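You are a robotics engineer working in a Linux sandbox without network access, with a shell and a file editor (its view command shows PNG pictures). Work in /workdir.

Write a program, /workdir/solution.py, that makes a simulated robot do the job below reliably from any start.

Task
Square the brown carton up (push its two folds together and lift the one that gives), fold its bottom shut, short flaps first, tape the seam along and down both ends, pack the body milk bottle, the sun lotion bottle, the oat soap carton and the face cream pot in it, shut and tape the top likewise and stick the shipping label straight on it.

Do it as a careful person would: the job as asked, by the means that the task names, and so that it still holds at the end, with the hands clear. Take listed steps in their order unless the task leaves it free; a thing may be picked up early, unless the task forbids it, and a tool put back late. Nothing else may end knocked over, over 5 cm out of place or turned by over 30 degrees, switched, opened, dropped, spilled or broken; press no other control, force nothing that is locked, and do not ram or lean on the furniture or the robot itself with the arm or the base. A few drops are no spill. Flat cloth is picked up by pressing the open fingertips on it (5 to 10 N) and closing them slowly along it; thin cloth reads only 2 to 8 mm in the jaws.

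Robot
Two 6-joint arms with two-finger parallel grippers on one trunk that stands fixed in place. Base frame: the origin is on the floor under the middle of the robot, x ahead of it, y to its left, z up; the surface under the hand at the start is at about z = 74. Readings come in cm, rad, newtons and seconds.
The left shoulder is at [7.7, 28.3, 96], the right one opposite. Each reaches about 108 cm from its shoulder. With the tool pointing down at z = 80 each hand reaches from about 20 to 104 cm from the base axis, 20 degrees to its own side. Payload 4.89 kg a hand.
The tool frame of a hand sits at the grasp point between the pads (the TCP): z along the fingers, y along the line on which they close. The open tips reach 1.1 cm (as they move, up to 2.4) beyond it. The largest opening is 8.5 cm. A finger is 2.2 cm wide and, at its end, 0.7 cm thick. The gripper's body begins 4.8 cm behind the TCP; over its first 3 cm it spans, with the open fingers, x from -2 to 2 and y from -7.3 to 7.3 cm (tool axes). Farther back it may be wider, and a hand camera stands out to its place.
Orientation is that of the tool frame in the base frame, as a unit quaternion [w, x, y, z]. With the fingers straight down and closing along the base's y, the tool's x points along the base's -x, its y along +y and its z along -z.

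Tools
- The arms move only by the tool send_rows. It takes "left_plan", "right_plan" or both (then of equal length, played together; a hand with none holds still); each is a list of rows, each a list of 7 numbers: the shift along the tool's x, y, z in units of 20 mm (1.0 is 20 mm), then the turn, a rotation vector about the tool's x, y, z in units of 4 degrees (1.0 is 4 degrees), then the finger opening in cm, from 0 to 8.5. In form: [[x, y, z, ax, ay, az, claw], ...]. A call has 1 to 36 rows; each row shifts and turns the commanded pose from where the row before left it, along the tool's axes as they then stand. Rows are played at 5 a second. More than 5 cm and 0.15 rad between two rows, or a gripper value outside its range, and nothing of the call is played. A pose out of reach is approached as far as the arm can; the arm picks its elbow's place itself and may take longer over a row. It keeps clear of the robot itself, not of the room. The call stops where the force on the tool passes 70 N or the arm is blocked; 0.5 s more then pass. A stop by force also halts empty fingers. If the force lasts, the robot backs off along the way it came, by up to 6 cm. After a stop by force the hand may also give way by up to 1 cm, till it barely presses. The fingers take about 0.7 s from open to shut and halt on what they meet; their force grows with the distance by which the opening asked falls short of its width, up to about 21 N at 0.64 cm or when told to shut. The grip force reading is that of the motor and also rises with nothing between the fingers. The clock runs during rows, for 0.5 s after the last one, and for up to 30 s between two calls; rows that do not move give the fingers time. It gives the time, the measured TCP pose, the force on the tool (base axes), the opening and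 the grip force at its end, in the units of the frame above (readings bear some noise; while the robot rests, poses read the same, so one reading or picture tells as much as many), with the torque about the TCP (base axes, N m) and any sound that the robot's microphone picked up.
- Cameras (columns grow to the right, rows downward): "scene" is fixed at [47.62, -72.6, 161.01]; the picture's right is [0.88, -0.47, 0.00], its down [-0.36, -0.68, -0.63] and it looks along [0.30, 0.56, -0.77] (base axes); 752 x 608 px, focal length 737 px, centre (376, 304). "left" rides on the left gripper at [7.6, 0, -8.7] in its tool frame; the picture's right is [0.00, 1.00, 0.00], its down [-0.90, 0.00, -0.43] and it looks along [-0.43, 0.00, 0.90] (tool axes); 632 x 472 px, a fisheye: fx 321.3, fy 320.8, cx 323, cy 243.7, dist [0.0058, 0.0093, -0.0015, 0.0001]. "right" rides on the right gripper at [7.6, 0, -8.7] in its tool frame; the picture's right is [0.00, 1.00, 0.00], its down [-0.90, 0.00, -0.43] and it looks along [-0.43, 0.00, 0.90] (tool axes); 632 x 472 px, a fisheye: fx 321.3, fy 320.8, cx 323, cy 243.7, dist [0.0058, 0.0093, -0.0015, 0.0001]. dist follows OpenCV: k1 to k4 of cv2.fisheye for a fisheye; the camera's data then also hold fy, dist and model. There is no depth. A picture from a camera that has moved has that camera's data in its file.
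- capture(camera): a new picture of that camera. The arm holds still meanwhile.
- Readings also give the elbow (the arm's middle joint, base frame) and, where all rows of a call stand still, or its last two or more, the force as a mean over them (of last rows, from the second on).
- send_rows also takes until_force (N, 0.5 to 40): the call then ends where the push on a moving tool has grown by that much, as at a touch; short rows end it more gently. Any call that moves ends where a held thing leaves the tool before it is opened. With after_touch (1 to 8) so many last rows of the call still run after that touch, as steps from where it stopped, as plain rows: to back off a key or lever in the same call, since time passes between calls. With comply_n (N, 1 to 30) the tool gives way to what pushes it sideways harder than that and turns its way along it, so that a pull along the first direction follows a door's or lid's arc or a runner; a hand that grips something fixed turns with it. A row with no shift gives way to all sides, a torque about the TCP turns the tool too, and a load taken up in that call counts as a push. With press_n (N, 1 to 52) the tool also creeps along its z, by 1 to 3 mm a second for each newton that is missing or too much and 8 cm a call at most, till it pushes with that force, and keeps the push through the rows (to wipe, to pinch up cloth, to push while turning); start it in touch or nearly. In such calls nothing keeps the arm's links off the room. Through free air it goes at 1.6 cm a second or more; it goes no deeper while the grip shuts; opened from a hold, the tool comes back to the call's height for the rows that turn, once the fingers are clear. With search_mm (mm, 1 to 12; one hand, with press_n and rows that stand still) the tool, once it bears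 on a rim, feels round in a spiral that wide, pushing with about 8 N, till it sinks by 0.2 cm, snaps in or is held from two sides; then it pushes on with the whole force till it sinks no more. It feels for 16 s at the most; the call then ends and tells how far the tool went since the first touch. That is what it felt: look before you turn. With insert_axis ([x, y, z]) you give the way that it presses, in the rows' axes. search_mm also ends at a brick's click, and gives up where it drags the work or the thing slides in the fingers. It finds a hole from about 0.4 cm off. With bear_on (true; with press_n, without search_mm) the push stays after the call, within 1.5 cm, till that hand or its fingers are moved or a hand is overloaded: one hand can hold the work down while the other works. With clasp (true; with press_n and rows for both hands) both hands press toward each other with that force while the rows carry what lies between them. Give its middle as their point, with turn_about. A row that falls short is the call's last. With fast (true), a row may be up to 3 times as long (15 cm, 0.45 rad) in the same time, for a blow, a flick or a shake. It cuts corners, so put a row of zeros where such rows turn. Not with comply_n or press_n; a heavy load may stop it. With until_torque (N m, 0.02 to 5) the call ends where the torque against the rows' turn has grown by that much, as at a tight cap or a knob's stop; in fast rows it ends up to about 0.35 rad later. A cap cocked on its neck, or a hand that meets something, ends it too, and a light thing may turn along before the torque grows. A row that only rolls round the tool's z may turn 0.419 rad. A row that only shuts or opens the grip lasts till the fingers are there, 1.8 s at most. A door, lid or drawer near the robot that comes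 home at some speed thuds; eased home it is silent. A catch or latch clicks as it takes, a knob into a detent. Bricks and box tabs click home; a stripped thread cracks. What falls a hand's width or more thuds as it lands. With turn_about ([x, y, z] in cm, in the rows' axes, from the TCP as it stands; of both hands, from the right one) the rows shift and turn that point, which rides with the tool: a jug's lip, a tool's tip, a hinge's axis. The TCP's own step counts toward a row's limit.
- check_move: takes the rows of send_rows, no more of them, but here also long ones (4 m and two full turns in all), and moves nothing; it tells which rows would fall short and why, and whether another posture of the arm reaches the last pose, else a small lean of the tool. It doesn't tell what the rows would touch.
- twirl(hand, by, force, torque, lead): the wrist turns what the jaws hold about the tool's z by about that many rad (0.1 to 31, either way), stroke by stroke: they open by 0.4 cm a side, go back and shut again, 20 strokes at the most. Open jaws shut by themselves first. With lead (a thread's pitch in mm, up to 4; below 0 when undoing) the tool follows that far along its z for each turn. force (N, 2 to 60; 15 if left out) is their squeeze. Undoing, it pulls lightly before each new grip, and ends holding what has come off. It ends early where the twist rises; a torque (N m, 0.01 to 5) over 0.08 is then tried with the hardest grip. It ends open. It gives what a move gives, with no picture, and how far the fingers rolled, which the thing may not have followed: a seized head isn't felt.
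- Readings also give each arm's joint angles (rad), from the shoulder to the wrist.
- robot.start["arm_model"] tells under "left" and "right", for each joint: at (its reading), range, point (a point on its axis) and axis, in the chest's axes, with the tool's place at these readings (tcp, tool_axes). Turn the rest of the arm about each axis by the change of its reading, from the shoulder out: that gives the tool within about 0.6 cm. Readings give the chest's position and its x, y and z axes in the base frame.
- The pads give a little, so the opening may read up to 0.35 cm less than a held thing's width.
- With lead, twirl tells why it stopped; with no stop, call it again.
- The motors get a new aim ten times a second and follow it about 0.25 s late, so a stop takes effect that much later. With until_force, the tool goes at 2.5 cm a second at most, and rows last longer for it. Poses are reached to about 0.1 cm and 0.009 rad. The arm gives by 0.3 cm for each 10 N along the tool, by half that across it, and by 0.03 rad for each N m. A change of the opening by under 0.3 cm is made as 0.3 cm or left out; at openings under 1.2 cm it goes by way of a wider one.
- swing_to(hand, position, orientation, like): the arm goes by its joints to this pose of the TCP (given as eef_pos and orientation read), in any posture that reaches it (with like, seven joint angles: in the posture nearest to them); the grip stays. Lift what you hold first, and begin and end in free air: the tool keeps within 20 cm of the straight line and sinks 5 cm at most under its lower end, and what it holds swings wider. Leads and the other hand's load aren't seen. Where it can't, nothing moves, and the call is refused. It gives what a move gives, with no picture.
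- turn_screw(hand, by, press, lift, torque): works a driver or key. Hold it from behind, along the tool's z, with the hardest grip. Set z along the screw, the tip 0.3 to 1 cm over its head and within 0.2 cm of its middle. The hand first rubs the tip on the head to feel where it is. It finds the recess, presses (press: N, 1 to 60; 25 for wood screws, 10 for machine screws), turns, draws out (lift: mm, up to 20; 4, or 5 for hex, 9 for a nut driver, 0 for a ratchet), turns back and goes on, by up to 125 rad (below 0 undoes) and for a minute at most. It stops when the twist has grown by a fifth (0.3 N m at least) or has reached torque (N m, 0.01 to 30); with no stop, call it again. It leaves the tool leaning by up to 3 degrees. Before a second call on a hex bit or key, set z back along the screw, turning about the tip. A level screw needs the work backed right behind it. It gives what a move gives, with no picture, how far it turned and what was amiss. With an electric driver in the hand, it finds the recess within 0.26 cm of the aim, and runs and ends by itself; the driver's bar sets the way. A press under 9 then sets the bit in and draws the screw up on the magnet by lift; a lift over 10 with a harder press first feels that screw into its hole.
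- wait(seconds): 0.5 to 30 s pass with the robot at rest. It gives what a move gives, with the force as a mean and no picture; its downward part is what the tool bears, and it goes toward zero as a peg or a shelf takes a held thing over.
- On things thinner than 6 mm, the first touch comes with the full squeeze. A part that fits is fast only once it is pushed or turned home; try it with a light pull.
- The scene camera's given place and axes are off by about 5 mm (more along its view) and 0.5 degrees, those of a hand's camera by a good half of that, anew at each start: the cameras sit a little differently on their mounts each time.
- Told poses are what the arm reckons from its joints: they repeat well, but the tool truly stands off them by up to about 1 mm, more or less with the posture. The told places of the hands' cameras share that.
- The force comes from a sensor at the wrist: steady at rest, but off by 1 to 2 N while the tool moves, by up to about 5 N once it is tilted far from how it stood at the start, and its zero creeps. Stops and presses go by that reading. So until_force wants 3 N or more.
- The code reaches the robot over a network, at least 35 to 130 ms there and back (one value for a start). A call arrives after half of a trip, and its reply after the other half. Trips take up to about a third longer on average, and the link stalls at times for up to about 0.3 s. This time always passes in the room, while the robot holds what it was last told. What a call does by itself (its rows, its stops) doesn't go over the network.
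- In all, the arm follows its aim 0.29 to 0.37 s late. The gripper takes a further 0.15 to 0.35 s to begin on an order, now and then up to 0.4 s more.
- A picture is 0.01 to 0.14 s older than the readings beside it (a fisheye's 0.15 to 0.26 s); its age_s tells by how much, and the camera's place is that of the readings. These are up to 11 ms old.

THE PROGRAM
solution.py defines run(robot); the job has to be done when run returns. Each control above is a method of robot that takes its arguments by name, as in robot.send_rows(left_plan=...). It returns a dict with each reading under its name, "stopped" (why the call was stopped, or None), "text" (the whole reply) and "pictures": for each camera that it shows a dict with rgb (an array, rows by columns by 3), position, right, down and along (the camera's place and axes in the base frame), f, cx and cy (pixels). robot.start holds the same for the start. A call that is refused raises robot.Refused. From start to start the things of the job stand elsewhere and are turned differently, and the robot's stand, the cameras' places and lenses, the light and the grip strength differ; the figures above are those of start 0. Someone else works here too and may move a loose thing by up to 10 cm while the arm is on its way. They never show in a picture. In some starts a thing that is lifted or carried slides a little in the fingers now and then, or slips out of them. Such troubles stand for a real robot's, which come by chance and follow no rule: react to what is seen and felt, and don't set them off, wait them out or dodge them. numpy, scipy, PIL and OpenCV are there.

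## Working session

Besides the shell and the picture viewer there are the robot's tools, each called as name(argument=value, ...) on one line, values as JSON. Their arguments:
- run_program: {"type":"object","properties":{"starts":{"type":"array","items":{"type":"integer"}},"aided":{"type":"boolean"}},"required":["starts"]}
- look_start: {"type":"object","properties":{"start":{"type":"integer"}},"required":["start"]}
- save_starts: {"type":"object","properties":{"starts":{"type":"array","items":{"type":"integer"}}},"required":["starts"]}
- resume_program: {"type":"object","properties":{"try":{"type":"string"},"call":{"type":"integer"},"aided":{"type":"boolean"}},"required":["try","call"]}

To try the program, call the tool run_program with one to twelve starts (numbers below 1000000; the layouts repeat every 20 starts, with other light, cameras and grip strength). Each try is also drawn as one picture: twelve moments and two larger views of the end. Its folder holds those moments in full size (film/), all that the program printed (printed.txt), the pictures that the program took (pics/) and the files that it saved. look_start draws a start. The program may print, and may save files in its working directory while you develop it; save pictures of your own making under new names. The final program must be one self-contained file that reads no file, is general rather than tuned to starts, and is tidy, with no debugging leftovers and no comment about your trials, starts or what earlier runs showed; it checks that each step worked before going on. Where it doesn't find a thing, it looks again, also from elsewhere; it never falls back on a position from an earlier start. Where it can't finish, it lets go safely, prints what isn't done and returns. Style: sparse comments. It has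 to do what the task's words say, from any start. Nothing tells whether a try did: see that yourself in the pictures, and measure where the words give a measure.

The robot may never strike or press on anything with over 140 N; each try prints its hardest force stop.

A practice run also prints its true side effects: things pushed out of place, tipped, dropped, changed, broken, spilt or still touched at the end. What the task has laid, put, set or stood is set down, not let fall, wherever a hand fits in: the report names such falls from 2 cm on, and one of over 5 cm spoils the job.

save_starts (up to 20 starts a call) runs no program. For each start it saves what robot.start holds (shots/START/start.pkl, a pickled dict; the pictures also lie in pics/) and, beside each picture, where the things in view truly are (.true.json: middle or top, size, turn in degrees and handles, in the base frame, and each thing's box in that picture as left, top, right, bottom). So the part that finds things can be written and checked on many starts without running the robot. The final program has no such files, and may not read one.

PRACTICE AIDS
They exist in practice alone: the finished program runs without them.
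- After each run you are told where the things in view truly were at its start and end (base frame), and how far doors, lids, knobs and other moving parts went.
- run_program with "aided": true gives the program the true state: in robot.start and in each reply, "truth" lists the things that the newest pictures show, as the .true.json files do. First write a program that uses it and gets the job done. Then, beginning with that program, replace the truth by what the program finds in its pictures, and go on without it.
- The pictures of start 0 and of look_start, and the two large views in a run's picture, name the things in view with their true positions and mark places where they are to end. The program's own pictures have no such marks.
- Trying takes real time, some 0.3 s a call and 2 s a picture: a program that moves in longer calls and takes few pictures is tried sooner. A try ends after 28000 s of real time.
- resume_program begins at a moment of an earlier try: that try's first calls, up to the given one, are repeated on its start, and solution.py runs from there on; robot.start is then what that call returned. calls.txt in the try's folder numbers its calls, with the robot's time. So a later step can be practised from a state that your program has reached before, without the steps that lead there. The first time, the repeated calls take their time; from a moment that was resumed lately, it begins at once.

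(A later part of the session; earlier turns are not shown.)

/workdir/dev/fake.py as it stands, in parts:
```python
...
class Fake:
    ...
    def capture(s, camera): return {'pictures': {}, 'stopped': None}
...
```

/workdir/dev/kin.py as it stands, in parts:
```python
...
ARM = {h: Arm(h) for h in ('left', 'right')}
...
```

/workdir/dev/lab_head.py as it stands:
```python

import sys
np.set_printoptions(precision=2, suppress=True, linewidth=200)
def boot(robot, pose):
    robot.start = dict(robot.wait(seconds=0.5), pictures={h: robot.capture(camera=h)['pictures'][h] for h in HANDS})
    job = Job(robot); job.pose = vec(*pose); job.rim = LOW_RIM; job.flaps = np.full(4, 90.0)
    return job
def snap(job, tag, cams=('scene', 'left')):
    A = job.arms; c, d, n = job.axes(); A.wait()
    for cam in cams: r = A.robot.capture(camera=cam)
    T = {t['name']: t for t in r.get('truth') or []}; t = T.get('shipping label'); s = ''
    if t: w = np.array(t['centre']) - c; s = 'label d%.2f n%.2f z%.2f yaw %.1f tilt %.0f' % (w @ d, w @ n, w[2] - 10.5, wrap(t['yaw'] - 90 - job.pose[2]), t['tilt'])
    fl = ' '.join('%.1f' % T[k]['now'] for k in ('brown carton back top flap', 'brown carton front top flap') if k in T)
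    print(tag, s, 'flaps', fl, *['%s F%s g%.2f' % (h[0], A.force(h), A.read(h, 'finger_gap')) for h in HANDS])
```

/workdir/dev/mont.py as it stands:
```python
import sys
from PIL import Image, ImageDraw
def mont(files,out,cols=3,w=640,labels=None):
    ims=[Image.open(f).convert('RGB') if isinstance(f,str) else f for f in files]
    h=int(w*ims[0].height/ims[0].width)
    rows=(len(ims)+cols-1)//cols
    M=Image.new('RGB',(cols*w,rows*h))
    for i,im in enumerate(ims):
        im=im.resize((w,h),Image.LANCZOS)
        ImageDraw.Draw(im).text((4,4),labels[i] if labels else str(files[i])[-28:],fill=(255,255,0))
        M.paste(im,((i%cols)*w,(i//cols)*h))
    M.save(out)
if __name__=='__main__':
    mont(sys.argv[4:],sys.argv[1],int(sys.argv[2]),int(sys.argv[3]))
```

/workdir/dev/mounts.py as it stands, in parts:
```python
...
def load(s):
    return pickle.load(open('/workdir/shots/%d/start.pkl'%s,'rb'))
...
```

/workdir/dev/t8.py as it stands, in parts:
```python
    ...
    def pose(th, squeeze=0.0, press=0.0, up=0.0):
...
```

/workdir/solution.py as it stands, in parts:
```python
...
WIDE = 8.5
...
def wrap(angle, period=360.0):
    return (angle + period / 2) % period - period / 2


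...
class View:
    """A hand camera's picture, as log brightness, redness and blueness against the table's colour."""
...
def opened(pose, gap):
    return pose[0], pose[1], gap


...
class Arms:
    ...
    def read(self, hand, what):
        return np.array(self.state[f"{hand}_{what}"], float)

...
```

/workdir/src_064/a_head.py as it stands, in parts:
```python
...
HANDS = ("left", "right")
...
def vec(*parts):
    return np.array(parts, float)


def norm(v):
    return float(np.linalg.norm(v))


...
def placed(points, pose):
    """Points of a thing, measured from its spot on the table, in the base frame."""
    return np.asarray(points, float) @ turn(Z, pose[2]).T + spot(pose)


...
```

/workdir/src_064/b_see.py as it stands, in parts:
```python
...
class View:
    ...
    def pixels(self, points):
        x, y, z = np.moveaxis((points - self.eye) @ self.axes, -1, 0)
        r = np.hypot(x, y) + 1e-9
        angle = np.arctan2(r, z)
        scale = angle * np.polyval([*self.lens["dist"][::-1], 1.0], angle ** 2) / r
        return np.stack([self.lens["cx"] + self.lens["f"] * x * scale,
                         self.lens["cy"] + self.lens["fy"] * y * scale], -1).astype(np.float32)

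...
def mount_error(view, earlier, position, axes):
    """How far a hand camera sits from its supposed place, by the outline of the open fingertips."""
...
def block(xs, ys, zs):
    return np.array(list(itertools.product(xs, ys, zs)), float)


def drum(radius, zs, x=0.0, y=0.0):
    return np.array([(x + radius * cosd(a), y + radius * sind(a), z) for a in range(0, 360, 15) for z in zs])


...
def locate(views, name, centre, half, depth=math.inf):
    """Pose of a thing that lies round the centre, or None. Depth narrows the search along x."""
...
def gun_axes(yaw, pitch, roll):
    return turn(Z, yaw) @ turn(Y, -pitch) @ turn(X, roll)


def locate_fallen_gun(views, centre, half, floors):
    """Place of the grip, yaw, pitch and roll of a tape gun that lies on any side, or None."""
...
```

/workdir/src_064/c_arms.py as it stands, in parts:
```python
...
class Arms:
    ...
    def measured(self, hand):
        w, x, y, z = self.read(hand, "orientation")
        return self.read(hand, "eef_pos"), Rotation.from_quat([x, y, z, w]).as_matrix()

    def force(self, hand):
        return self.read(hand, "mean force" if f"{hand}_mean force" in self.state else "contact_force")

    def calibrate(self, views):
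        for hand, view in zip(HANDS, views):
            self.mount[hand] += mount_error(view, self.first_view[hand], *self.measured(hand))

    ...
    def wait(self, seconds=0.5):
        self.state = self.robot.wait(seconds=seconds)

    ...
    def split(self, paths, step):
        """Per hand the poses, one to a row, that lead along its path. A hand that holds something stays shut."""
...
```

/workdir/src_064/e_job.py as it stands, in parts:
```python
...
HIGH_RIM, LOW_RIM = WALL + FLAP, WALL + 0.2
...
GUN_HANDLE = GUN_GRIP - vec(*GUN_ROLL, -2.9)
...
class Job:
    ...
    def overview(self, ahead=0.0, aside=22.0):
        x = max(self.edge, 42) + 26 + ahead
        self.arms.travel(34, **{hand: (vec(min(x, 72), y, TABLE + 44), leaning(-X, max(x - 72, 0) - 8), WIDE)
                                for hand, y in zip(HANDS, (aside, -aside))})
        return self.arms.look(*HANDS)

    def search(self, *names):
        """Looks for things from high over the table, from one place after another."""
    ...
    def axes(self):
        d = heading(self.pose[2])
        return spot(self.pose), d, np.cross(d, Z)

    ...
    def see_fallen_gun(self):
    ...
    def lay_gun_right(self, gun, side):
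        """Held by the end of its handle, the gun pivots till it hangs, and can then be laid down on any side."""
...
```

```bash
cd /workdir; ls runs/065_start265/pics | grep png | awk -F_ '$1>=115' | tr '\n' ' '; python3 dev/mont.py view/m.png 5 370 $(ls runs/065_start265/pics/*.png | awk -F'[/_]' '$5>=120' | head -20); sed -n 98,150p runs/065_start265/calls.txt | tr '\n' ';'
```

```text
118_left.png 119_right.png 122_right.png 128_right.png 142_left.png 143_right.png 146_right.png 150_right.png 153_left.png 154_right.png 170_left.png 171_right.png 174_right.png 177_right.png 180_left.png 181_right.png 197_left.png 198_right.png 201_right.png 204_right.png 208_left.png 209_right.png 224_left.png 225_right.png 228_right.png 231_right.png 235_left.png 236_right.png 98 235.5 s send_rows;99 237.7 s send_rows;100 238.8 s wait;101 238.9 s capture;102 242.7 s send_rows;103 244.4 s send_rows;104 245.5 s wait;105 248.9 s send_rows;106 250.0 s wait;107 256.4 s send_rows;108 258.1 s send_rows;109 259.6 s send_rows;110 261.3 s send_rows;111 263.9 s send_rows;112 265.0 s wait;113 265.1 s capture;114 265.2 s capture;115 272.0 s send_rows;116 273.1 s wait;117 273.1 s capture;118 275.6 s send_rows;119 276.7 s wait;120 276.9 s capture;121 281.2 s send_rows;122 282.3 s wait;123 282.4 s capture;124 282.5 s capture;125 284.4 s send_rows;126 287.1 s send_rows;127 288.6 s send_rows;128 290.1 s send_rows;129 291.8 s send_rows;130 292.9 s wait;131 298.1 s send_rows;132 299.2 s send_rows;133 300.3 s send_rows;134 301.8 s send_rows;135 303.8 s send_rows;136 306.1 s send_rows;137 307.2 s wait;138 307.3 s capture;139 307.4 s capture;140 313.0 s send_rows;141 314.2 s wait;142 314.4 s capture;143 316.7 s send_rows;144 317.8 s wait;145 317.9 s capture;146 321.9 s send_rows;147 323.0 s wait;148 323.1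 s capture;149 323.2 s capture;150 325.1 s send_rows;
```

View /workdir/view/m.png

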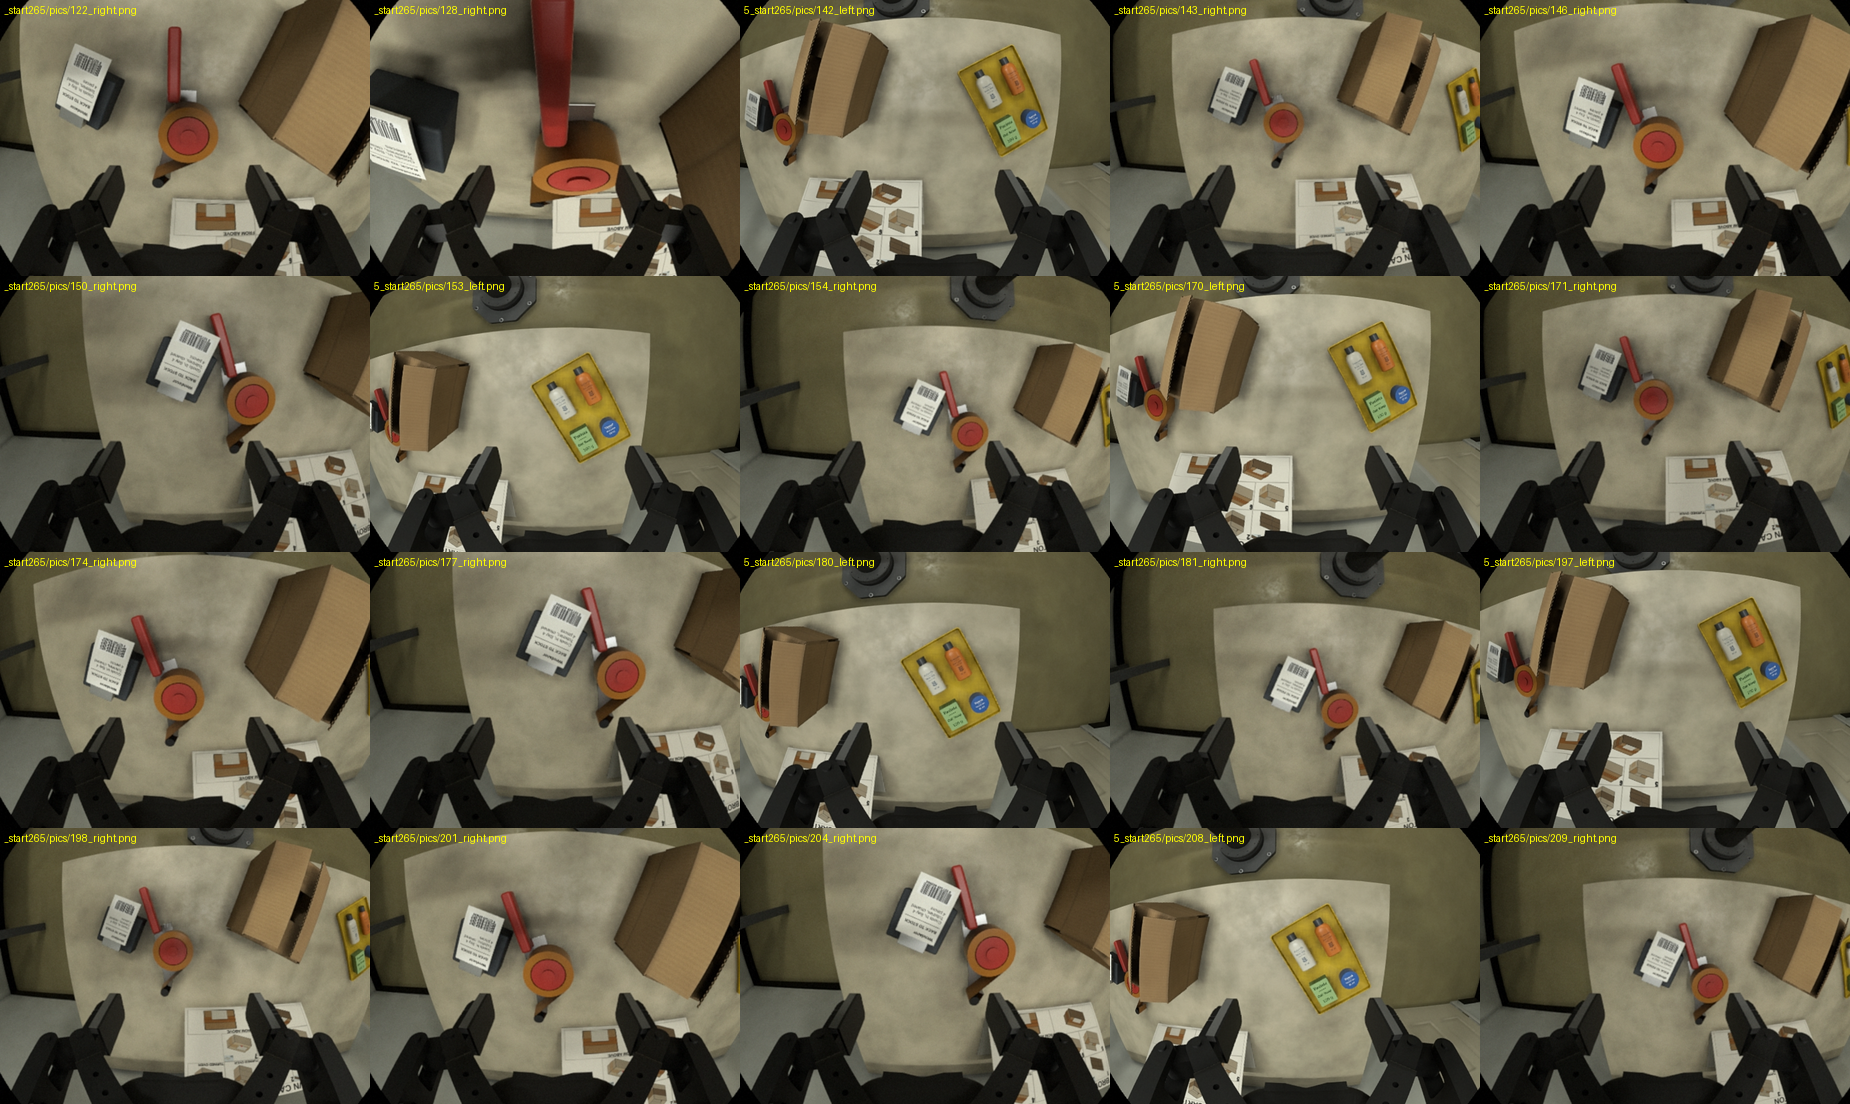

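```bash
cd /workdir && cat dev/falls2.py | head -40; cat > dev/lab4.py <<'EOF'
def run(robot):
    job = boot(robot, (58.2, 0.0, 160)); A = job.arms
    job.rim = HIGH_RIM; job.flaps = vec(90, 90, 50, 50)
    job.edge = EDGE; job.gun_home = vec(*HOME)
    A.calibrate(job.overview(4, 13)); A.mount = {h: np.zeros(3) for h in HANDS}
    A.calibrate(job.overview(-10, 38))
    print('mount', A.mount)
    job.search('label'); print('label', job.seen['label'])
    gun = job.see_fallen_gun(); print('gun', gun)
    T = {t['name']: t for t in A.robot.capture(camera='right').get('truth')}; t = T['red tape gun']
    print('true', t['centre'], t['yaw'], placed(GUN_HANDLE, (*t['centre'][:2], t['yaw'])))
    one = A.one
    def spy(hand, *poses, **k):
        r = one(hand, *poses, **k)
        if 'until_force' in k:
            A.wait(); print('goal', poses[-1][0], 'at', A.measured(hand)[0], 'F', A.force(hand), r)
            for cam in ('scene', 'right'): A.robot.capture(camera=cam)
        return r
    A.one = spy
    try: job.lay_gun_right(gun, 0)
    except Failed as e: print(e)
EOF
python3 - <<'EOF'
import json
j=json.load(open('/workdir/runs/064_start250/pics/003_left.json')); print(j['position'])
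for f in ('003_left','122_right','128_right'):
    import glob
    j=json.load(open('/workdir/runs/065_start265/pics/%s.json'%f)); print(f,j['position'],j['right'])
EOF
grep -h "red tape gun" shots/5/pics/*.true.json | head -2; python3 -c "
import json,glob
for f in glob.glob('/workdir/shots/5/pics/*.true.json'):
    for t in json.load(open(f)):
        if t['name'] in ('red tape gun','label feeder'): print(t)
" | head -4
```

```text
exec(open('/workdir/dev/falls.py').read().split("if __name__")[0])
with_hub=locate_fallen_gun
src=open('/workdir/dev/final_049.py').read(); a=src.index('def locate_fallen_gun'); b=src.index('def table_edge')
exec(src[a:b]); no_hub=locate_fallen_gun
def one(o):
    B=views(o,o['close']); floor=17.7*(o['handle'][2]>90)+10.3*(84<o['handle'][2]<=90)
    return [judge(f(B,o['first'],14,[floor]),o) for f in (no_hub,with_hub)]
from multiprocessing import Pool
D=collect(); D=[o for o in D if o['tilt']>30]+[o for o in D if o['tilt']<=30][::2]; print(len(D))
with Pool(2) as p: R=p.map(one,D)
C=collections.defaultdict(list)
for o,r in zip(D,R):
    kind='flat' if o['tilt']<30 else 'flip' if o['tilt']>150 else 'edge'
    for k,(res,e) in enumerate(r): C[k,kind,res].append(e)
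    if any(x[0]!='ok' for x in r): print(o['run'][14:],o['close'][0][-14:],o['handle'],o['yaw'],o['tilt'],[x[0] for x in r])
for k in sorted(C): print(k,len(C[k]),'%.1f %.1f'%(np.mean(C[k]),np.max(C[k])))
[63.96, 21.98, 126.2]
003_left [61.66, 22.07, 127.52] [-0.0003, 1.0, -0.0019]
122_right [59.24, -21.65, 109.7] [-0.0869, 0.9962, -0.0047]
128_right [52.27, -24.14, 87.6] [-0.0606, 0.9982, -0.004]
{"time_s": 0.0, "things": [{"name": "body milk bottle", "centre": [62.4, 37.9, 75.7], "size": [4.6, 2.6, 11.1], "yaw": 120.0, "tilt": 90, "foot_top_z": [74.4, 77.0], "box": [232, 259, 302, 334]}, {"name": "brown carton inside", "top": [60.0, 14.7, 81.8], "size": [20.8, 13.8], "yaw": -110.0}, {"name": "sun lotion bottle", "centre": [58.2, 45.1, 75.7], "size": [4.6, 2.6, 11.1], "yaw": 120.0, "tilt": 90, "foot_top_z": [74.4, 77.0], "box": [289, 228, 357, 311]}, {"name": "oat soap carton", "centre": [74.6, 44.9, 75.9], "size": [5.5, 8.0, 3.0], "yaw": 120.0, "tilt": 0, "foot_top_z": [74.4, 77.4], "box": [288, 333, 348, 389]}, {"name": "face cream pot", "centre": [70.4, 52.1, 76.4], "size": [5.4, 5.4, 4.0], "yaw": 120.0, "tilt": 0, "foot_top_z": [74.4, 78.4], "box": [350, 323, 392, 367]}, {"name": "shipping label", "centre": [63.2, -39.1, 81.5], "size": [7.6, 11.4, 0.0], "yaw": -115.0, "tilt": 0, "foot_top_z": [81.4, 81.6]}, {"name": "brown carton right wall", "centre": [57.8, -4.2, 74.4], "moves": "turns", "axis": [-0.94, 0.35, 0.0], "pivot": [60.4, 2.9, 74.3], "now": 2.0, "shut_open": [90.0, 0.0]}, {"name": "brown carton back wall", "centre": [59.0, -0.9, 75.1], "moves": "turns", "axis": [-0.94, 0.35, 0.0], "pivot": [55.2, -11.2, 74.9], "now": 178.0, "shut_open": [90.0, 0.0], "box": [4, 214, 99, 313]}, {"name": "brown carton right bottom flap", "centre": [49.8, -1.2, 74.4], "handles":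 [[47.8, 2.1, 74.4]], "moves": "turns", "axis": [0.35, 0.94, -0.03], "pivot": [53.4, -2.5, 74.4], "now": -0.0, "shut_open": [90.0, 0.0], "box": [29, 186, 65, 208]}, {"name": "brown carton right top flap", "centre": [65.7, -7.1, 74.4], "handles": [[68.5, -8.1, 74.4]], "moves": "turns", "axis": [-0.35, -0.94, 0.03], "pivot": [62.1, -5.8, 74.4], "now": -0.0, "shut_open": [90.0, 0.0]}, {"name": "brown carton back bottom flap", "centre": [50.6, 2.2, 75.1], "handles": [[46.6, -0.1, 75.1]], "moves": "turns", "axis": [-0.35, -0.94, 0.0], "pivot": [54.2, 0.9, 75.1], "now": 0.0, "shut_open": [90.0, 0.0], "box": [-1, 163, 98, 263]}, {"name": "brown carton back top flap", "centre": [67.3, -3.9, 75.1], "handles": [[70.1, -5.0, 75.1]], "moves": "turns", "axis": [0.35, 0.94, 0.0], "pivot": [63.7, -2.6, 75.1], "now": 0.0, "shut_open": [90.0, 0.0], "box": [12, 269, 100, 342]}, {"name": "red tape gun", "centre": [69.0, -21.5, 76.9], "size": [30.7, 12.5, 5.8], "yaw": 3.0, "tilt": 0, "foot_top_z": [74.0, 79.8], "handles": [[59.8, -23.8, 76.9]], "box": [-39, 240, 43, 377]}, {"name": "yellow kit tray", "centre": [66.0, 44.8, 74.9], "size": [19.0, 29.0, 1.8], "yaw": 120.0, "tilt": 0, "foot_top_z": [74.0, 75.8], "box": [202, 197, 420, 391]}, {"name": "brown carton front bottom flap", "centre": [55.9, 16.3, 74.2], "handles": [[54.3, 20.7, 74.2]], "moves": "turns", "axis": [0.35, 0.94, 0.0], "pivot": [59.4, 15.0, 74.2], "now": 0.0, "shut_open": [90.0, 0.0], "box": [65, 194, 190, 291]}, {"name": "brown carton front top flap", "centre": [72.5, 10.1, 74.2], "handles": [[75.3, 9.1, 74.2]], "moves": "turns", "axis": [-0.35, -0.94, 0.0], "pivot": [68.9, 11.4, 74.2], "now": 0.0, "shut_open": [90.0, 0.0], "box": [97, 312, 101, 338]}]}
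{"time_s": 0.0, "things": [{"name": "body milk bottle", "centre": [62.4, 37.9, 75.7], "size": [4.6, 2.6, 11.1], "yaw": 120.0, "tilt": 90, "foot_top_z": [74.4, 77.0], "box": [601, 200, 626, 268]}, {"name": "brown carton inside", "top": [60.0, 14.7, 81.8], "size": [20.8, 13.8], "yaw": -110.0}, {"name": "sun lotion bottle", "centre": [58.2, 45.1, 75.7], "size": [4.6, 2.6, 11.1], "yaw": 120.0, "tilt": 90, "foot_top_z": [74.4, 77.0], "box": [630, 177, 657, 245]}, {"name": "oat soap carton", "centre": [74.6, 44.9, 75.9], "size": [5.5, 8.0, 3.0], "yaw": 120.0, "tilt": 0, "foot_top_z": [74.4, 77.4], "box": [597, 268, 630, 323]}, {"name": "face cream pot", "centre": [70.4, 52.1, 76.4], "size": [5.4, 5.4, 4.0], "yaw": 120.0, "tilt": 0, "foot_top_z": [74.4, 78.4], "box": [629, 258, 660, 295]}, {"name": "shipping label", "centre": [63.2, -39.1, 81.5], "size": [7.6, 11.4, 0.0], "yaw": -115.0, "tilt": 0, "foot_top_z": [81.4, 81.6], "box": [60, 205, 109, 304]}, {"name": "brown carton right wall", "centre": [57.8, -4.2, 74.4], "moves": "turns", "axis": [-0.94, 0.35, 0.0], "pivot": [60.4, 2.9, 74.3], "now": 2.0, "shut_open": [90.0, 0.0]}, {"name": "brown carton back wall", "centre": [59.0, -0.9, 75.1], "moves": "turns", "axis": [-0.94, 0.35, 0.0], "pivot": [55.2, -11.2, 74.9], "now": 178.0, "shut_open": [90.0, 0.0], "box": [287, 125, 488, 268]}, {"name": "brown carton right bottom flap", "centre": [49.8, -1.2, 74.4], "handles": [[47.8, 2.1, 74.4]], "moves": "turns", "axis": [0.35, 0.94, -0.03], "pivot": [53.4, -2.5, 74.4], "now": -0.0, "shut_open": [90.0, 0.0]}, {"name": "brown carton right top flap", "centre": [65.7, -7.1, 74.4], "handles": [[68.5, -8.1, 74.4]], "moves": "turns", "axis": [-0.35, -0.94, 0.03], "pivot": [62.1, -5.8, 74.4], "now": -0.0, "shut_open": [90.0, 0.0]}, {"name":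 "brown carton back bottom flap", "centre": [50.6, 2.2, 75.1], "handles": [[46.6, -0.1, 75.1]], "moves": "turns", "axis": [-0.35, -0.94, 0.0], "pivot": [54.2, 0.9, 75.1], "now": 0.0, "shut_open": [90.0, 0.0], "box": [322, 61, 516, 199]}, {"name": "brown carton back top flap", "centre": [67.3, -3.9, 75.1], "handles": [[70.1, -5.0, 75.1]], "moves": "turns", "axis": [0.35, 0.94, 0.0], "pivot": [63.7, -2.6, 75.1], "now": 0.0, "shut_open": [90.0, 0.0], "box": [272, 211, 448, 312]}, {"name": "red tape gun", "centre": [69.0, -21.5, 76.9], "size": [30.7, 12.5, 5.8], "yaw": 3.0, "tilt": 0, "foot_top_z": [74.0, 79.8], "handles": [[59.8, -23.8, 76.9]], "box": [173, 159, 280, 384]}, {"name": "yellow kit tray", "centre": [66.0, 44.8, 74.9], "size": [19.0, 29.0, 1.8], "yaw": 120.0, "tilt": 0, "foot_top_z": [74.0, 75.8], "box": [576, 139, 661, 334]}, {"name": "brown carton front bottom flap", "centre": [55.9, 16.3, 74.2], "handles": [[54.3, 20.7, 74.2]], "moves": "turns", "axis": [0.35, 0.94, 0.0], "pivot": [59.4, 15.0, 74.2], "now": 0.0, "shut_open": [90.0, 0.0], "box": [482, 140, 579, 204]}, {"name": "brown carton front top flap", "centre": [72.5, 10.1, 74.2], "handles": [[75.3, 9.1, 74.2]], "moves": "turns", "axis": [-0.35, -0.94, 0.0], "pivot": [68.9, 11.4, 74.2], "now": 0.0, "shut_open": [90.0, 0.0], "box": [422, 266, 498, 333]}]}Traceback (most recent call last):
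  File "<string>", line 5, in <module>
    if t['name'] in ('red tape gun','label feeder'): print(t)
       ~^^^^^^^^
TypeError: string indices must be integers, not 'str'
```

```bash
cd /workdir && cat >> dev/lab_head.py <<'EOF'
def boot2(robot, pose, rim, flaps, edge, home, label):
    job = boot(robot, pose); A = job.arms
    job.rim, job.flaps, job.edge, job.gun_home = rim, vec(*flaps), edge, vec(*home)
    job.seen.update({'tape gun': vec(*home), 'label': vec(*label)}); job.place = vec(max(59, edge + 12), pose[1])
    A.aim = {h: opened(A.aim[h], float(np.clip(A.read(h, 'finger_gap'), 0, WIDE))) for h in HANDS}
    job.overview(4, 13); A.first_view = {h: View(robot.capture(camera=h)['pictures'][h]) for h in HANDS}
    A.calibrate(job.overview())
    return job
def true_gun(job, tag=''):
    for cam in ('scene', 'right'):
        T = {t['name']: t for t in job.arms.robot.capture(camera=cam).get('truth')}
        if 'red tape gun' in T:
            t = T['red tape gun']; print(tag, 'true gun', t['centre'], t['yaw'], t['tilt'], t['handles']); return
EOF
cat > dev/lab4.py <<'EOF'
def run(robot):
    job = boot2(robot, (58.2, 0.0, 160), HIGH_RIM, (90, 90, 50, 50), 42, (69, -21.5, 3), (63.2, -39.1, -25)); A = job.arms
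    gun = job.see_fallen_gun(); print('gun', gun); true_gun(job)
    one = A.one
    def spy(hand, *poses, **k):
        r = one(hand, *poses, **k)
        if 'until_force' in k or k.get('step') == 0.5:
            A.wait(); print('goal', poses[-1][0], 'at', A.measured(hand)[0], 'F', A.force(hand), 'T', A.read(hand, 'ft_torque'), r)
            for cam in ('scene', 'right'): A.robot.capture(camera=cam)
        return r
    A.one = spy
    try: job.lay_gun_right(gun, 0)
    except Failed as e: print(e)
    true_gun(job)
EOF
cat > dev/lab.sh <<'EOF'
cd /workdir; cat src/*.py dev/lab_head.py dev/$1.py | grep -v '# DEV' > solution.py; python3 -c "import ast;ast.parse(open('solution.py').read())"
EOF
chmod +x dev/lab.sh; dev/lab.sh lab4
```

```text
(no output)
```

resume_program(try="065_start265", call=110, aided=true)

```text
start 265: the program ran to its end; ended at 311 s after 45 calls; force stops 0; side effects: none; picture: runs/066_start265/film.png
truly, at the start (base frame, cm): body milk bottle middle [62.4, 37.9, 75.7], turned 120.0 degrees; brown carton inside top [60.0, 14.7, 81.8], turned -110.0 degrees; sun lotion bottle middle [58.2, 45.1, 75.7], turned 120.0 degrees; oat soap carton middle [74.6, 44.9, 75.9], turned 120.0 degrees; face cream pot middle [70.4, 52.1, 76.4], turned 120.0 degrees; shipping label middle [63.2, -39.1, 81.5], turned -115.0 degrees; brown carton back wall middle [59.0, -0.9, 75.1], turned to 178.0 degrees (shut 90.0, open 0.0); brown carton back bottom flap middle [50.6, 2.2, 75.1], turned to 0.0 degrees (shut 90.0, open 0.0); brown carton right wall middle [57.8, -4.2, 74.4], turned to 2.0 degrees (shut 90.0, open 0.0); brown carton right bottom flap middle [49.8, -1.2, 74.4], turned to -0.0 degrees (shut 90.0, open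 0.0); brown carton back top flap middle [67.3, -3.9, 75.1], turned to 0.0 degrees (shut 90.0, open 0.0); brown carton right top flap middle [65.7, -7.1, 74.4], turned to -0.0 degrees (shut 90.0, open 0.0); brown carton left bottom flap middle [57.4, 19.4, 74.8], turned to 0.0 degrees (shut 90.0, open 0.0); yellow kit tray middle [66.0, 44.8, 74.9], turned 120.0 degrees; brown carton front bottom flap middle [55.9, 16.3, 74.2], turned to 0.0 degrees (shut 90.0, open 0.0); brown carton left wall middle [65.4, 16.5, 74.8], turned to 2.0 degrees (shut 90.0, open 0.0)
truly, at the end (base frame, cm): brown carton middle [55.6, -7.2, 86.6], turned -20.0 degrees; body milk bottle middle [62.4, 37.9, 75.7], turned 120.0 degrees; brown carton inside top [58.2, 0.0, 91.1], turned -20.0 degrees; sun lotion bottle middle [58.2, 45.1, 75.7], turned 120.0 degrees; oat soap carton middle [74.6, 44.9, 75.9], turned 120.0 degrees; face cream pot middle [70.4, 52.1, 76.4], turned 120.0 degrees; shipping label middle [63.2, -39.1, 81.5], turned -115.0 degrees; red tape gun middle [69.0, -27.7, 76.9], turned 17.0 degrees; label feeder middle [65.5, -40.2, 77.7], turned -115.0 degrees; brown carton front top flap middle [55.7, -7.1, 77.8], turned to 1.5 degrees (shut 90.0, open 0.0); brown carton front bottom flap middle [56.7, -4.3, 94.0], turned to 53.2 degrees (shut 90.0, open 0.0); brown carton right bottom flap middle [65.5, -2.5, 91.3], turned to 90.2 degrees (shut 90.0, open 0.0); brown carton right wall middle [69.1, -3.9, 86.6], turned to 87.4 degrees (shut 90.0, open 0.0); brown carton right top flap middle [69.1, -3.9, 78.2], turned to 0.1 degrees (shut 90.0, open 0.0); brown carton left bottom flap middle [51.6, 2.3, 91.3], turned to 89.6 degrees (shut 90.0, open 0.0); brown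 carton left wall middle [48.0, 3.7, 86.6], turned to 87.4 degrees (shut 90.0, open 0.0)
truly, parts that move: brown carton back wall turns from 90 (shut) to 0 (open) degrees: 178 at the start, 45 to 178 on the way, 92.6 at the end; brown carton back bottom flap turns from 90 (shut) to 0 (open) degrees: 0 at the start, 0 to 90.3 on the way, 53.3 at the end; brown carton right wall turns from 90 (shut) to 0 (open) degrees: 2 at the start, 2 to 135 on the way, 87.4 at the end; brown carton right bottom flap turns from 90 (shut) to 0 (open) degrees: -0 at the start, -0.4 to 149.4 on the way, 90.2 at the end; brown carton back top flap turns from 90 (shut) to 0 (open) degrees: 0 at the start, 0 to 1.7 on the way, 1.4 at the end; brown carton right top flap turns from 90 (shut) to 0 (open) degrees: -0 at the start, -0 to 0.1 on the way, 0.1 at the end; brown carton left bottom flap turns from 90 (shut) to 0 (open) degrees: 0 at the start, -0.3 to 147.7 on the way, 89.6 at the end; brown carton front bottom flap turns from 90 (shut) to 0 (open) degrees: 0 at the start, 0 to 90.3 on the way, 53.2 at the end
gun [ 63.76 -31.28  76.68  17.68  -0.92  -0.  ]
 true gun [69.0, -27.7, 76.9] 17.0 0 [[60.6, -32.1, 76.9]]
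goal [ 58.04 -33.1   76.78] at [ 58.29 -33.02  80.89] F [0.77 0.23 4.73] T [-0.01 -0.01 -0.01] False
goal [ 58.04 -33.1   78.21] at [ 57.96 -33.03  83.93] F [0.09 0.17 0.7 ] T [-0.01  0.   -0.01] False
goal [ 54.08 -26.04  86.47] at [ 54.06 -26.03  86.54] F [ 0.95  0.53 -0.47] T [-0.05  0.15  0.  ] True
the end of the tape gun's handle wasn't free
 true gun [69.0, -27.7, 76.9] 17.0 0 [[60.6, -32.1, 76.9]]
```

```bash
cd /workdir && cat > dev/off.py <<'EOF'
import sys,glob,json,cv2,pickle,os
for f in sorted(glob.glob('/workdir/src/*.py')): exec(compile(open(f).read(),f,'exec'))
np.set_printoptions(precision=2, suppress=True, linewidth=200)
def pic(f):
    j=json.load(open(f[:-4]+'.json')); j['rgb']=cv2.imread(f)[...,::-1].copy(); return j
def viewer(run):
    M={}; Wh={}
    for hand in HANDS:
        fs=sorted(glob.glob(run+'/pics/*_%s.png'%hand))
        v0=View(pic(fs[0])); v=View(pic(fs[1]),(0,0,0),v0.white)
        R=np.array([[0,1,0],[-.9,0,-.43],[-.43,0,.9]]).T; R=R/np.linalg.norm(R,axis=0)
        a=v.axes@R.T; p=v.eye-a@vec(7.6,0,-8.7)
        M[hand]=mount_error(v,v0,p,a); Wh[hand]=v0.white
    def V(n):
        f=glob.glob(run+'/pics/%03d_*.png'%n)[0]; h=f[:-4].split('_')[-1]
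        return View(pic(f),M[h],Wh[h])
    return V
def draw(v,solids,col=(0,0,255),im=None):
    im=v.lens['rgb'][...,::-1].copy() if im is None else im
    for s in solids: cv2.polylines(im,[cv2.convexHull(v.pixels(s).round().astype(np.int32))],True,col)
    return im
def gun_solids(g):
    return [p@gun_axes(*g[3:]).T+g[:3] for p in (block((-9, 3.45), (-1.1, 1.1), (-1.6, 1.6)),drum(3.7,[2.5],9.75,2.45),drum(5.25, (-2.5, 2.5), 9.75, 2.45))]
EOF
cat > /tmp/a.py <<'EOF'
exec(open('/workdir/dev/off.py').read())
V=viewer('runs/065_start265')
g0=locate_fallen_gun([V(142),V(143)],vec(60,-10),45,(0,17.7)); print(g0)
ims=[]
for a,b in ((146,150),(174,177),(201,204)):
    g=locate_fallen_gun([V(a),V(b)],g0,14,[0]); print(g, locate([V(a),V(b)],'tape gun',g0,14))
    if not ims: ims=[draw(V(k),gun_solids(g))[40:360,160:560] for k in (a,b)]
cv2.imwrite('view/t.png',cv2.resize(np.hstack(ims),None,fx=1.6,fy=1.6))
EOF
python3 /tmp/a.py
```

```text
[ 64.03 -31.56  75.93  18.99   0.97  -3.28]
[ 63.95 -31.31  76.51  18.66  -2.2   -0.5 ] [ 72.16 -26.02  18.65]
[ 63.93 -31.25  76.23  18.02   0.19  -0.91] [ 72.15 -25.98  18.3 ]
[ 63.92 -31.37  76.6   18.94  -1.64  -2.7 ] [ 72.06 -25.72  19.41]
```

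View /workdir/view/t.png

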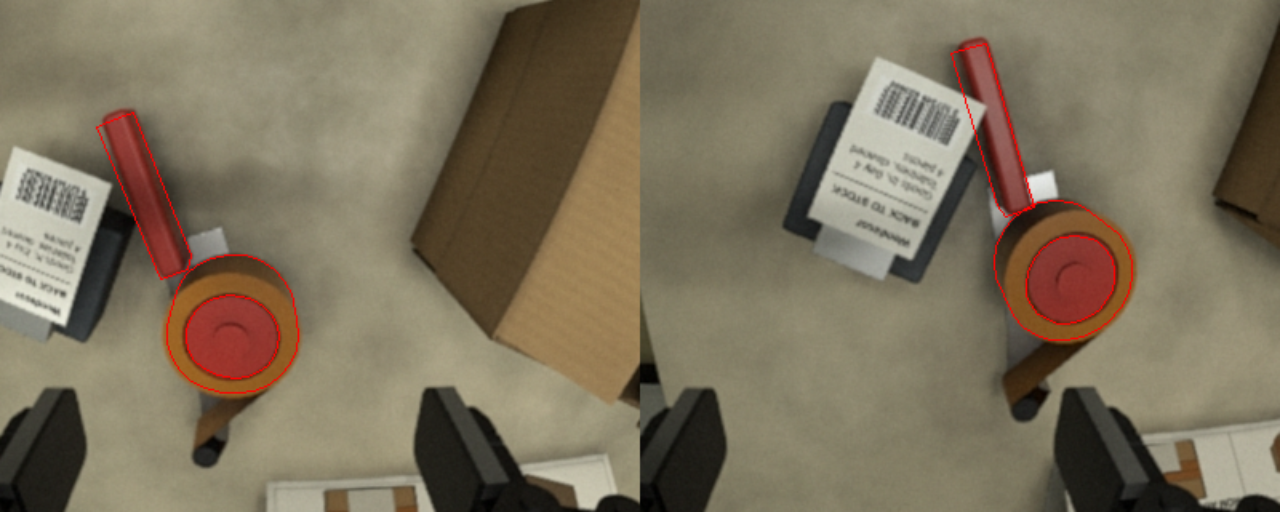

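```bash
cd /workdir && paste <(grep capture runs/065_start260/calls.txt | awk '{print $1}') <(ls runs/065_start260/pics | grep png | grep -v ^000) | sed -n '20,150p' | tr '\t\n' ': ' | sed 's/.png//g'; python3 dev/mont.py view/m.png 6 310 $(ls runs/065_start260/pics/*.png | awk -F'[/_]' '$5>=170' | head -18)
```

```text
101:128_right 109:137_left 112:141_left 150:183_left 151:184_right 154:187_left 155:188_right 158:191_left 159:192_right 162:196_right 165:199_right 168:202_left 169:203_right 200:236_left 201:237_right 204:241_right 207:244_right 210:247_left 211:248_right 242:281_left 243:282_right 246:285_right 249:288_right 252:291_left 253:292_right 284:325_left 285:326_right 288:329_right 291:332_right 294:335_left 295:336_right 326:369_left 327:370_right 330:373_right 333:376_right 336:379_left 337:380_right 368:413_left 369:414_right 379:424_left 380:425_right 391:437_left 392:438_right 400:446_left 401:447_right 404:450_left 407:454_left 421:468_left 424:471_left 425:472_right 428:476_left 431:479_left 445:493_left 448:496_left 449:497_right 457:506_left 460:509_left 474:524_left 477:527_left 478:528_right 481:531_left 484:534_left 498:548_left 499:549_right 502:552_left 505:556_left 508:559_left 522:573_left 525:576_left 526:577_right 544:596_left 545:597_right 555:608_left 556:609_right 559:612_left 560:613_right 563:616_right 566:619_right 569:623_left 570:624_right 601:655_left 602:656_right 605:659_right 608:663_right 611:666_left 612:667_right 643:698_left 644:699_right 647:703_right 650:706_right 653:709_left 654:710_right 685:741_left 686:742_right 689:746_right 692:749_right 695:752_left 696:753_right 727:784_left 728:785_right 731:788_right 734:792_right 737:795_left 738:796_right 772:831_left 773:832_right 776:835_right 779:838_right 782:841_left 783:842_right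 786:845_right 791:850_right 799:858_left 802:861_left 832:892_left 833:893_right 836:896_left 837:897_right 840:900_left 841:901_right 845:905_right 852:913_left 876:937_left 879:940_left 880:941_right 
```

View /workdir/view/m.png

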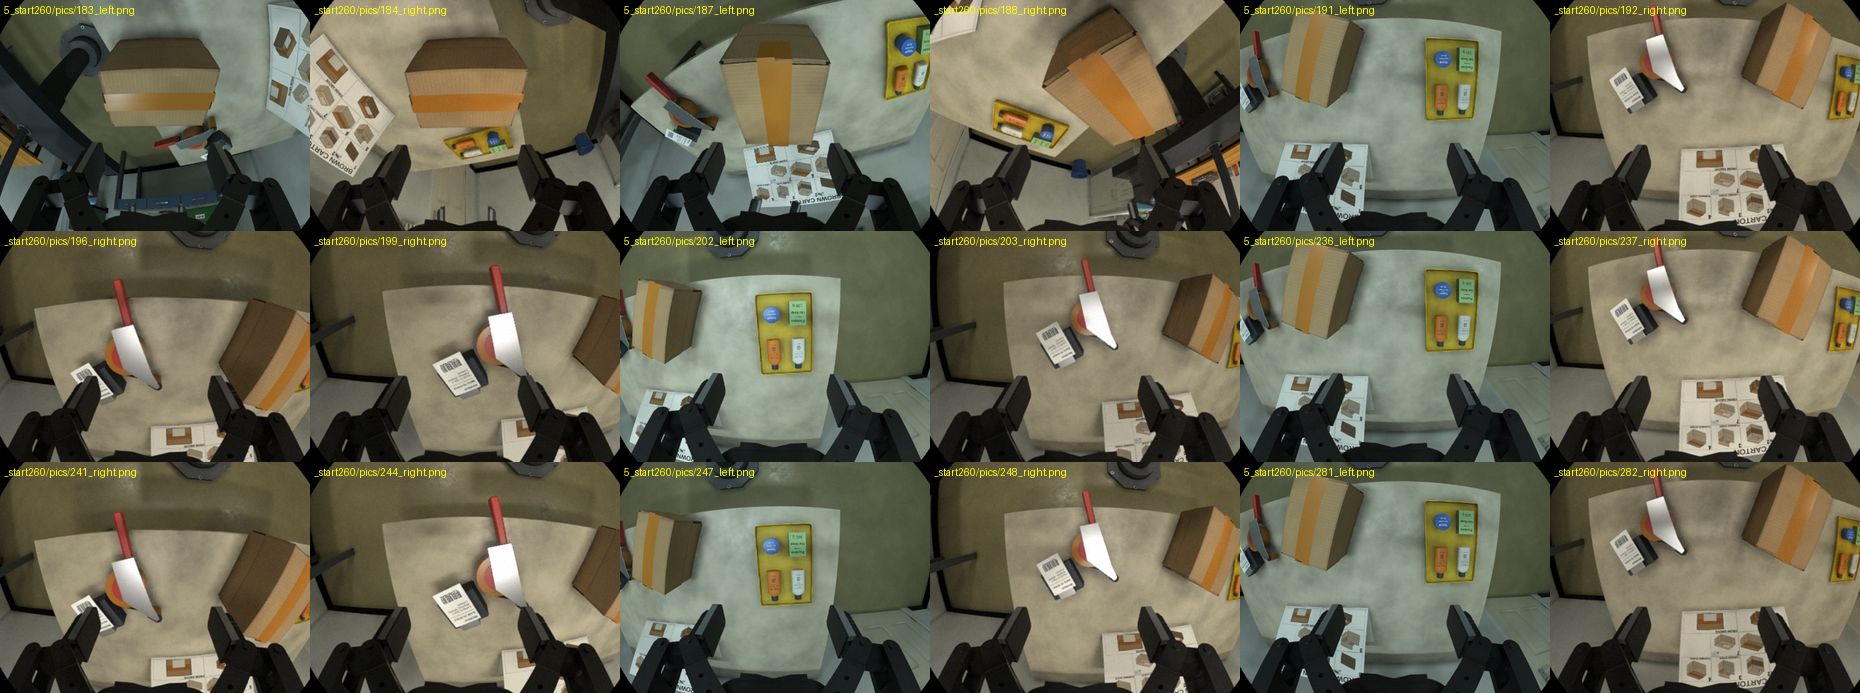

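```bash
cd /workdir && cat >> dev/lab_head.py <<'EOF'
def spy_moves(job):
    A = job.arms; send = A.robot.send_rows; last = [None]
    class R:
        def __getattr__(s, k): return getattr(robot0, k)
        def send_rows(s, **k):
            r = send(**k)
            short = [str(v)[:150] for kk, v in r.items() if 'out of reach' in kk]
            if (short or r['stopped']) and (short, r['stopped']) != last[0]:
                f = sys._getframe(1)
                while f.f_code.co_name in ('move', 'one', 'both', 'travel', 'grip'): f = f.f_back
                print(' ', f.f_code.co_name, f.f_lineno, str(r['stopped'])[:90], short, np.array(r['right_eef_pos']), np.array(r['right_joint angles']))
            last[0] = (short, r['stopped'])
            return r
    robot0 = A.robot; A.robot = R()
EOF
cat > dev/lab5.py <<'EOF'
def run(robot):
    job = boot2(robot, (63.5, 0.0, 160), HIGH_RIM, (90, 90, 90, 90), 49, (82.2, -26.5, -9), (73.2, -47.4, 28)); A = job.arms
    print({j: v['range'] for j, v in enumerate(ARM)} if 0 else '')
    gun = job.see_fallen_gun(); print('gun', gun); true_gun(job)
    spy_moves(job)
    try: job.lay_gun_right(gun, round(wrap(gun[5]) / 90))
    except Failed as e: print(e)
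    true_gun(job)
EOF
dev/lab.sh lab5; grep -n "def lay_gun_right" solution.py; python3 -c "
import pickle
s=pickle.load(open('/workdir/shots/0/start.pkl','rb'))['arm_model']['right']
print([j['range'] for j in (s['joints'] if 'joints' in s else s)])"; cat dev/kin.py | head -60
```

```text
1016:    def lay_gun_right(self, gun, side):
import pickle, math, numpy as np
from scipy.spatial.transform import Rotation as Rot
_S = pickle.load(open('/workdir/shots/0/start.pkl', 'rb'))
IDX = [0, 1, 3, 4, 5, 6]
def rod(a, t):
    K = np.array([[0, -a[2], a[1]], [a[2], 0, -a[0]], [-a[1], a[0], 0]])
    return np.eye(3) + math.sin(t) * K + (1 - math.cos(t)) * K @ K
class Arm:
    def __init__(s, h):
        m = _S['arm_model'][h]
        s.h = h
        s.q0 = np.array(m['at'])[IDX]; s.lim = np.array(m['range'])[IDX]
        s.P = np.array(m['point'])[IDX] + [0, 0, 96]; s.A = np.array(m['axis'])[IDX]
        s.A /= np.linalg.norm(s.A, axis=1)[:, None]
        s.p = np.array(m['tcp']) + [0, 0, 96]; s.R = Rot.from_matrix(np.array(m['tool_axes']).T).as_matrix()
    def fk(s, q):
        R = np.eye(3); t = np.zeros(3); P = []; A = []
        for i in range(6):
            P.append(R @ s.P[i] + t); A.append(R @ s.A[i])
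            M = rod(s.A[i], q[i] - s.q0[i])
            t = t + R @ (s.P[i] - M @ s.P[i]); R = R @ M
        return R @ s.p + t, R @ s.R, np.array(P), np.array(A)
    def ik(s, q, p, R, it=12):
        q = q.copy()
        for _ in range(it):
            a, B, P, A = s.fk(q)
            e = np.r_[p - a, 20 * Rot.from_matrix(R @ B.T).as_rotvec()]
            if np.abs(e).max() < 0.01: break
            J = np.vstack([np.cross(A, a - P).T, 20 * A.T])
            q += np.clip(J.T @ np.linalg.solve(J @ J.T + 0.3 * np.eye(6), e), -0.4, 0.4)
        return q, np.abs(e).max()
    def follow(s, q, p1, R1, n=None):
        p0, R0, _, _ = s.fk(q)
        w = Rot.from_matrix(R0.T @ R1).as_rotvec()
        n = n or max(1, int(max(np.linalg.norm(p1 - p0) / 5, np.linalg.norm(w) / 0.2)) + 1)
        out = []
        for k in range(1, n + 1):
            q, e = s.ik(q, p0 + (p1 - p0) * k / n, R0 @ Rot.from_rotvec(w * k / n).as_matrix())
            out.append((q, e))
        return out
    def spheres(s, q, gap=0.0):
        p, R, P, A = s.fk(q)
        S = []
        def cap(a, b, r, name):
            n = max(2, int(np.linalg.norm(b - a) / (0.7 * r)) + 1)
            for t in np.linspace(0, 1, n): S.append((*(a + (b - a) * t), r, name))
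        inw = P[1] - P[0]; inw[2] = 0; inw /= np.linalg.norm(inw)
        cap(P[0] - [0, 0, 16], P[0] + [0, 0, 2], 6.2, 0); cap(P[0], P[1] + inw * 2, 6.2, 0)
        cap(P[1], P[2] + inw * 13.1, 5.5, 1); cap(P[2] + inw * 15, P[2], 6.0, 2)
        cap(P[2], P[3], 4.3, 3); cap(P[3] - inw * 2, P[4], 4.1, 4)
        w3 = p - R[:, 2] * 24.2
        u = (w3 - P[4]) / np.linalg.norm(w3 - P[4])
        cap(P[4] - u * 2, w3, 4.1, 5)
        cap(w3 - R[:, 2] * 4, p - R[:, 2] * 12, 3.9, 6)
        T = lambda x, y, h: p + R @ np.array([x, y, -h])
        cap(T(-4.2, 0, 9.3), T(-4.2, 0, 11), 2.0, 7); cap(T(8.1, -0.7, 9.8), T(8.1, 0.7, 9.8), 2.0, 8); cap(T(4, 0, 12), T(7, 0, 10.5), 0.9, 8)
        cap(T(0, -1, 7), T(0, 1, 7), 2.3, 9)
        tl = np.interp(gap, [0, 2, 4, 6, 7.5, 8.5], [2.45, 2.42, 2.22, 1.87, 1.47, 1.12])
        for sg in (-1, 1):
            for x in (-0.6, 0.6): cap(T(x, sg * (gap / 2 + 0.4), 0.5 - tl), T(x, sg * (gap / 2 + 0.6), 3.8 - tl), 0.55, 10)Traceback (most recent call last):
  File "<string>", line 4, in <module>
    print([j['range'] for j in (s['joints'] if 'joints' in s else s)])
           ~^^^^^^^^^
TypeError: string indices must be integers, not 'str'
```

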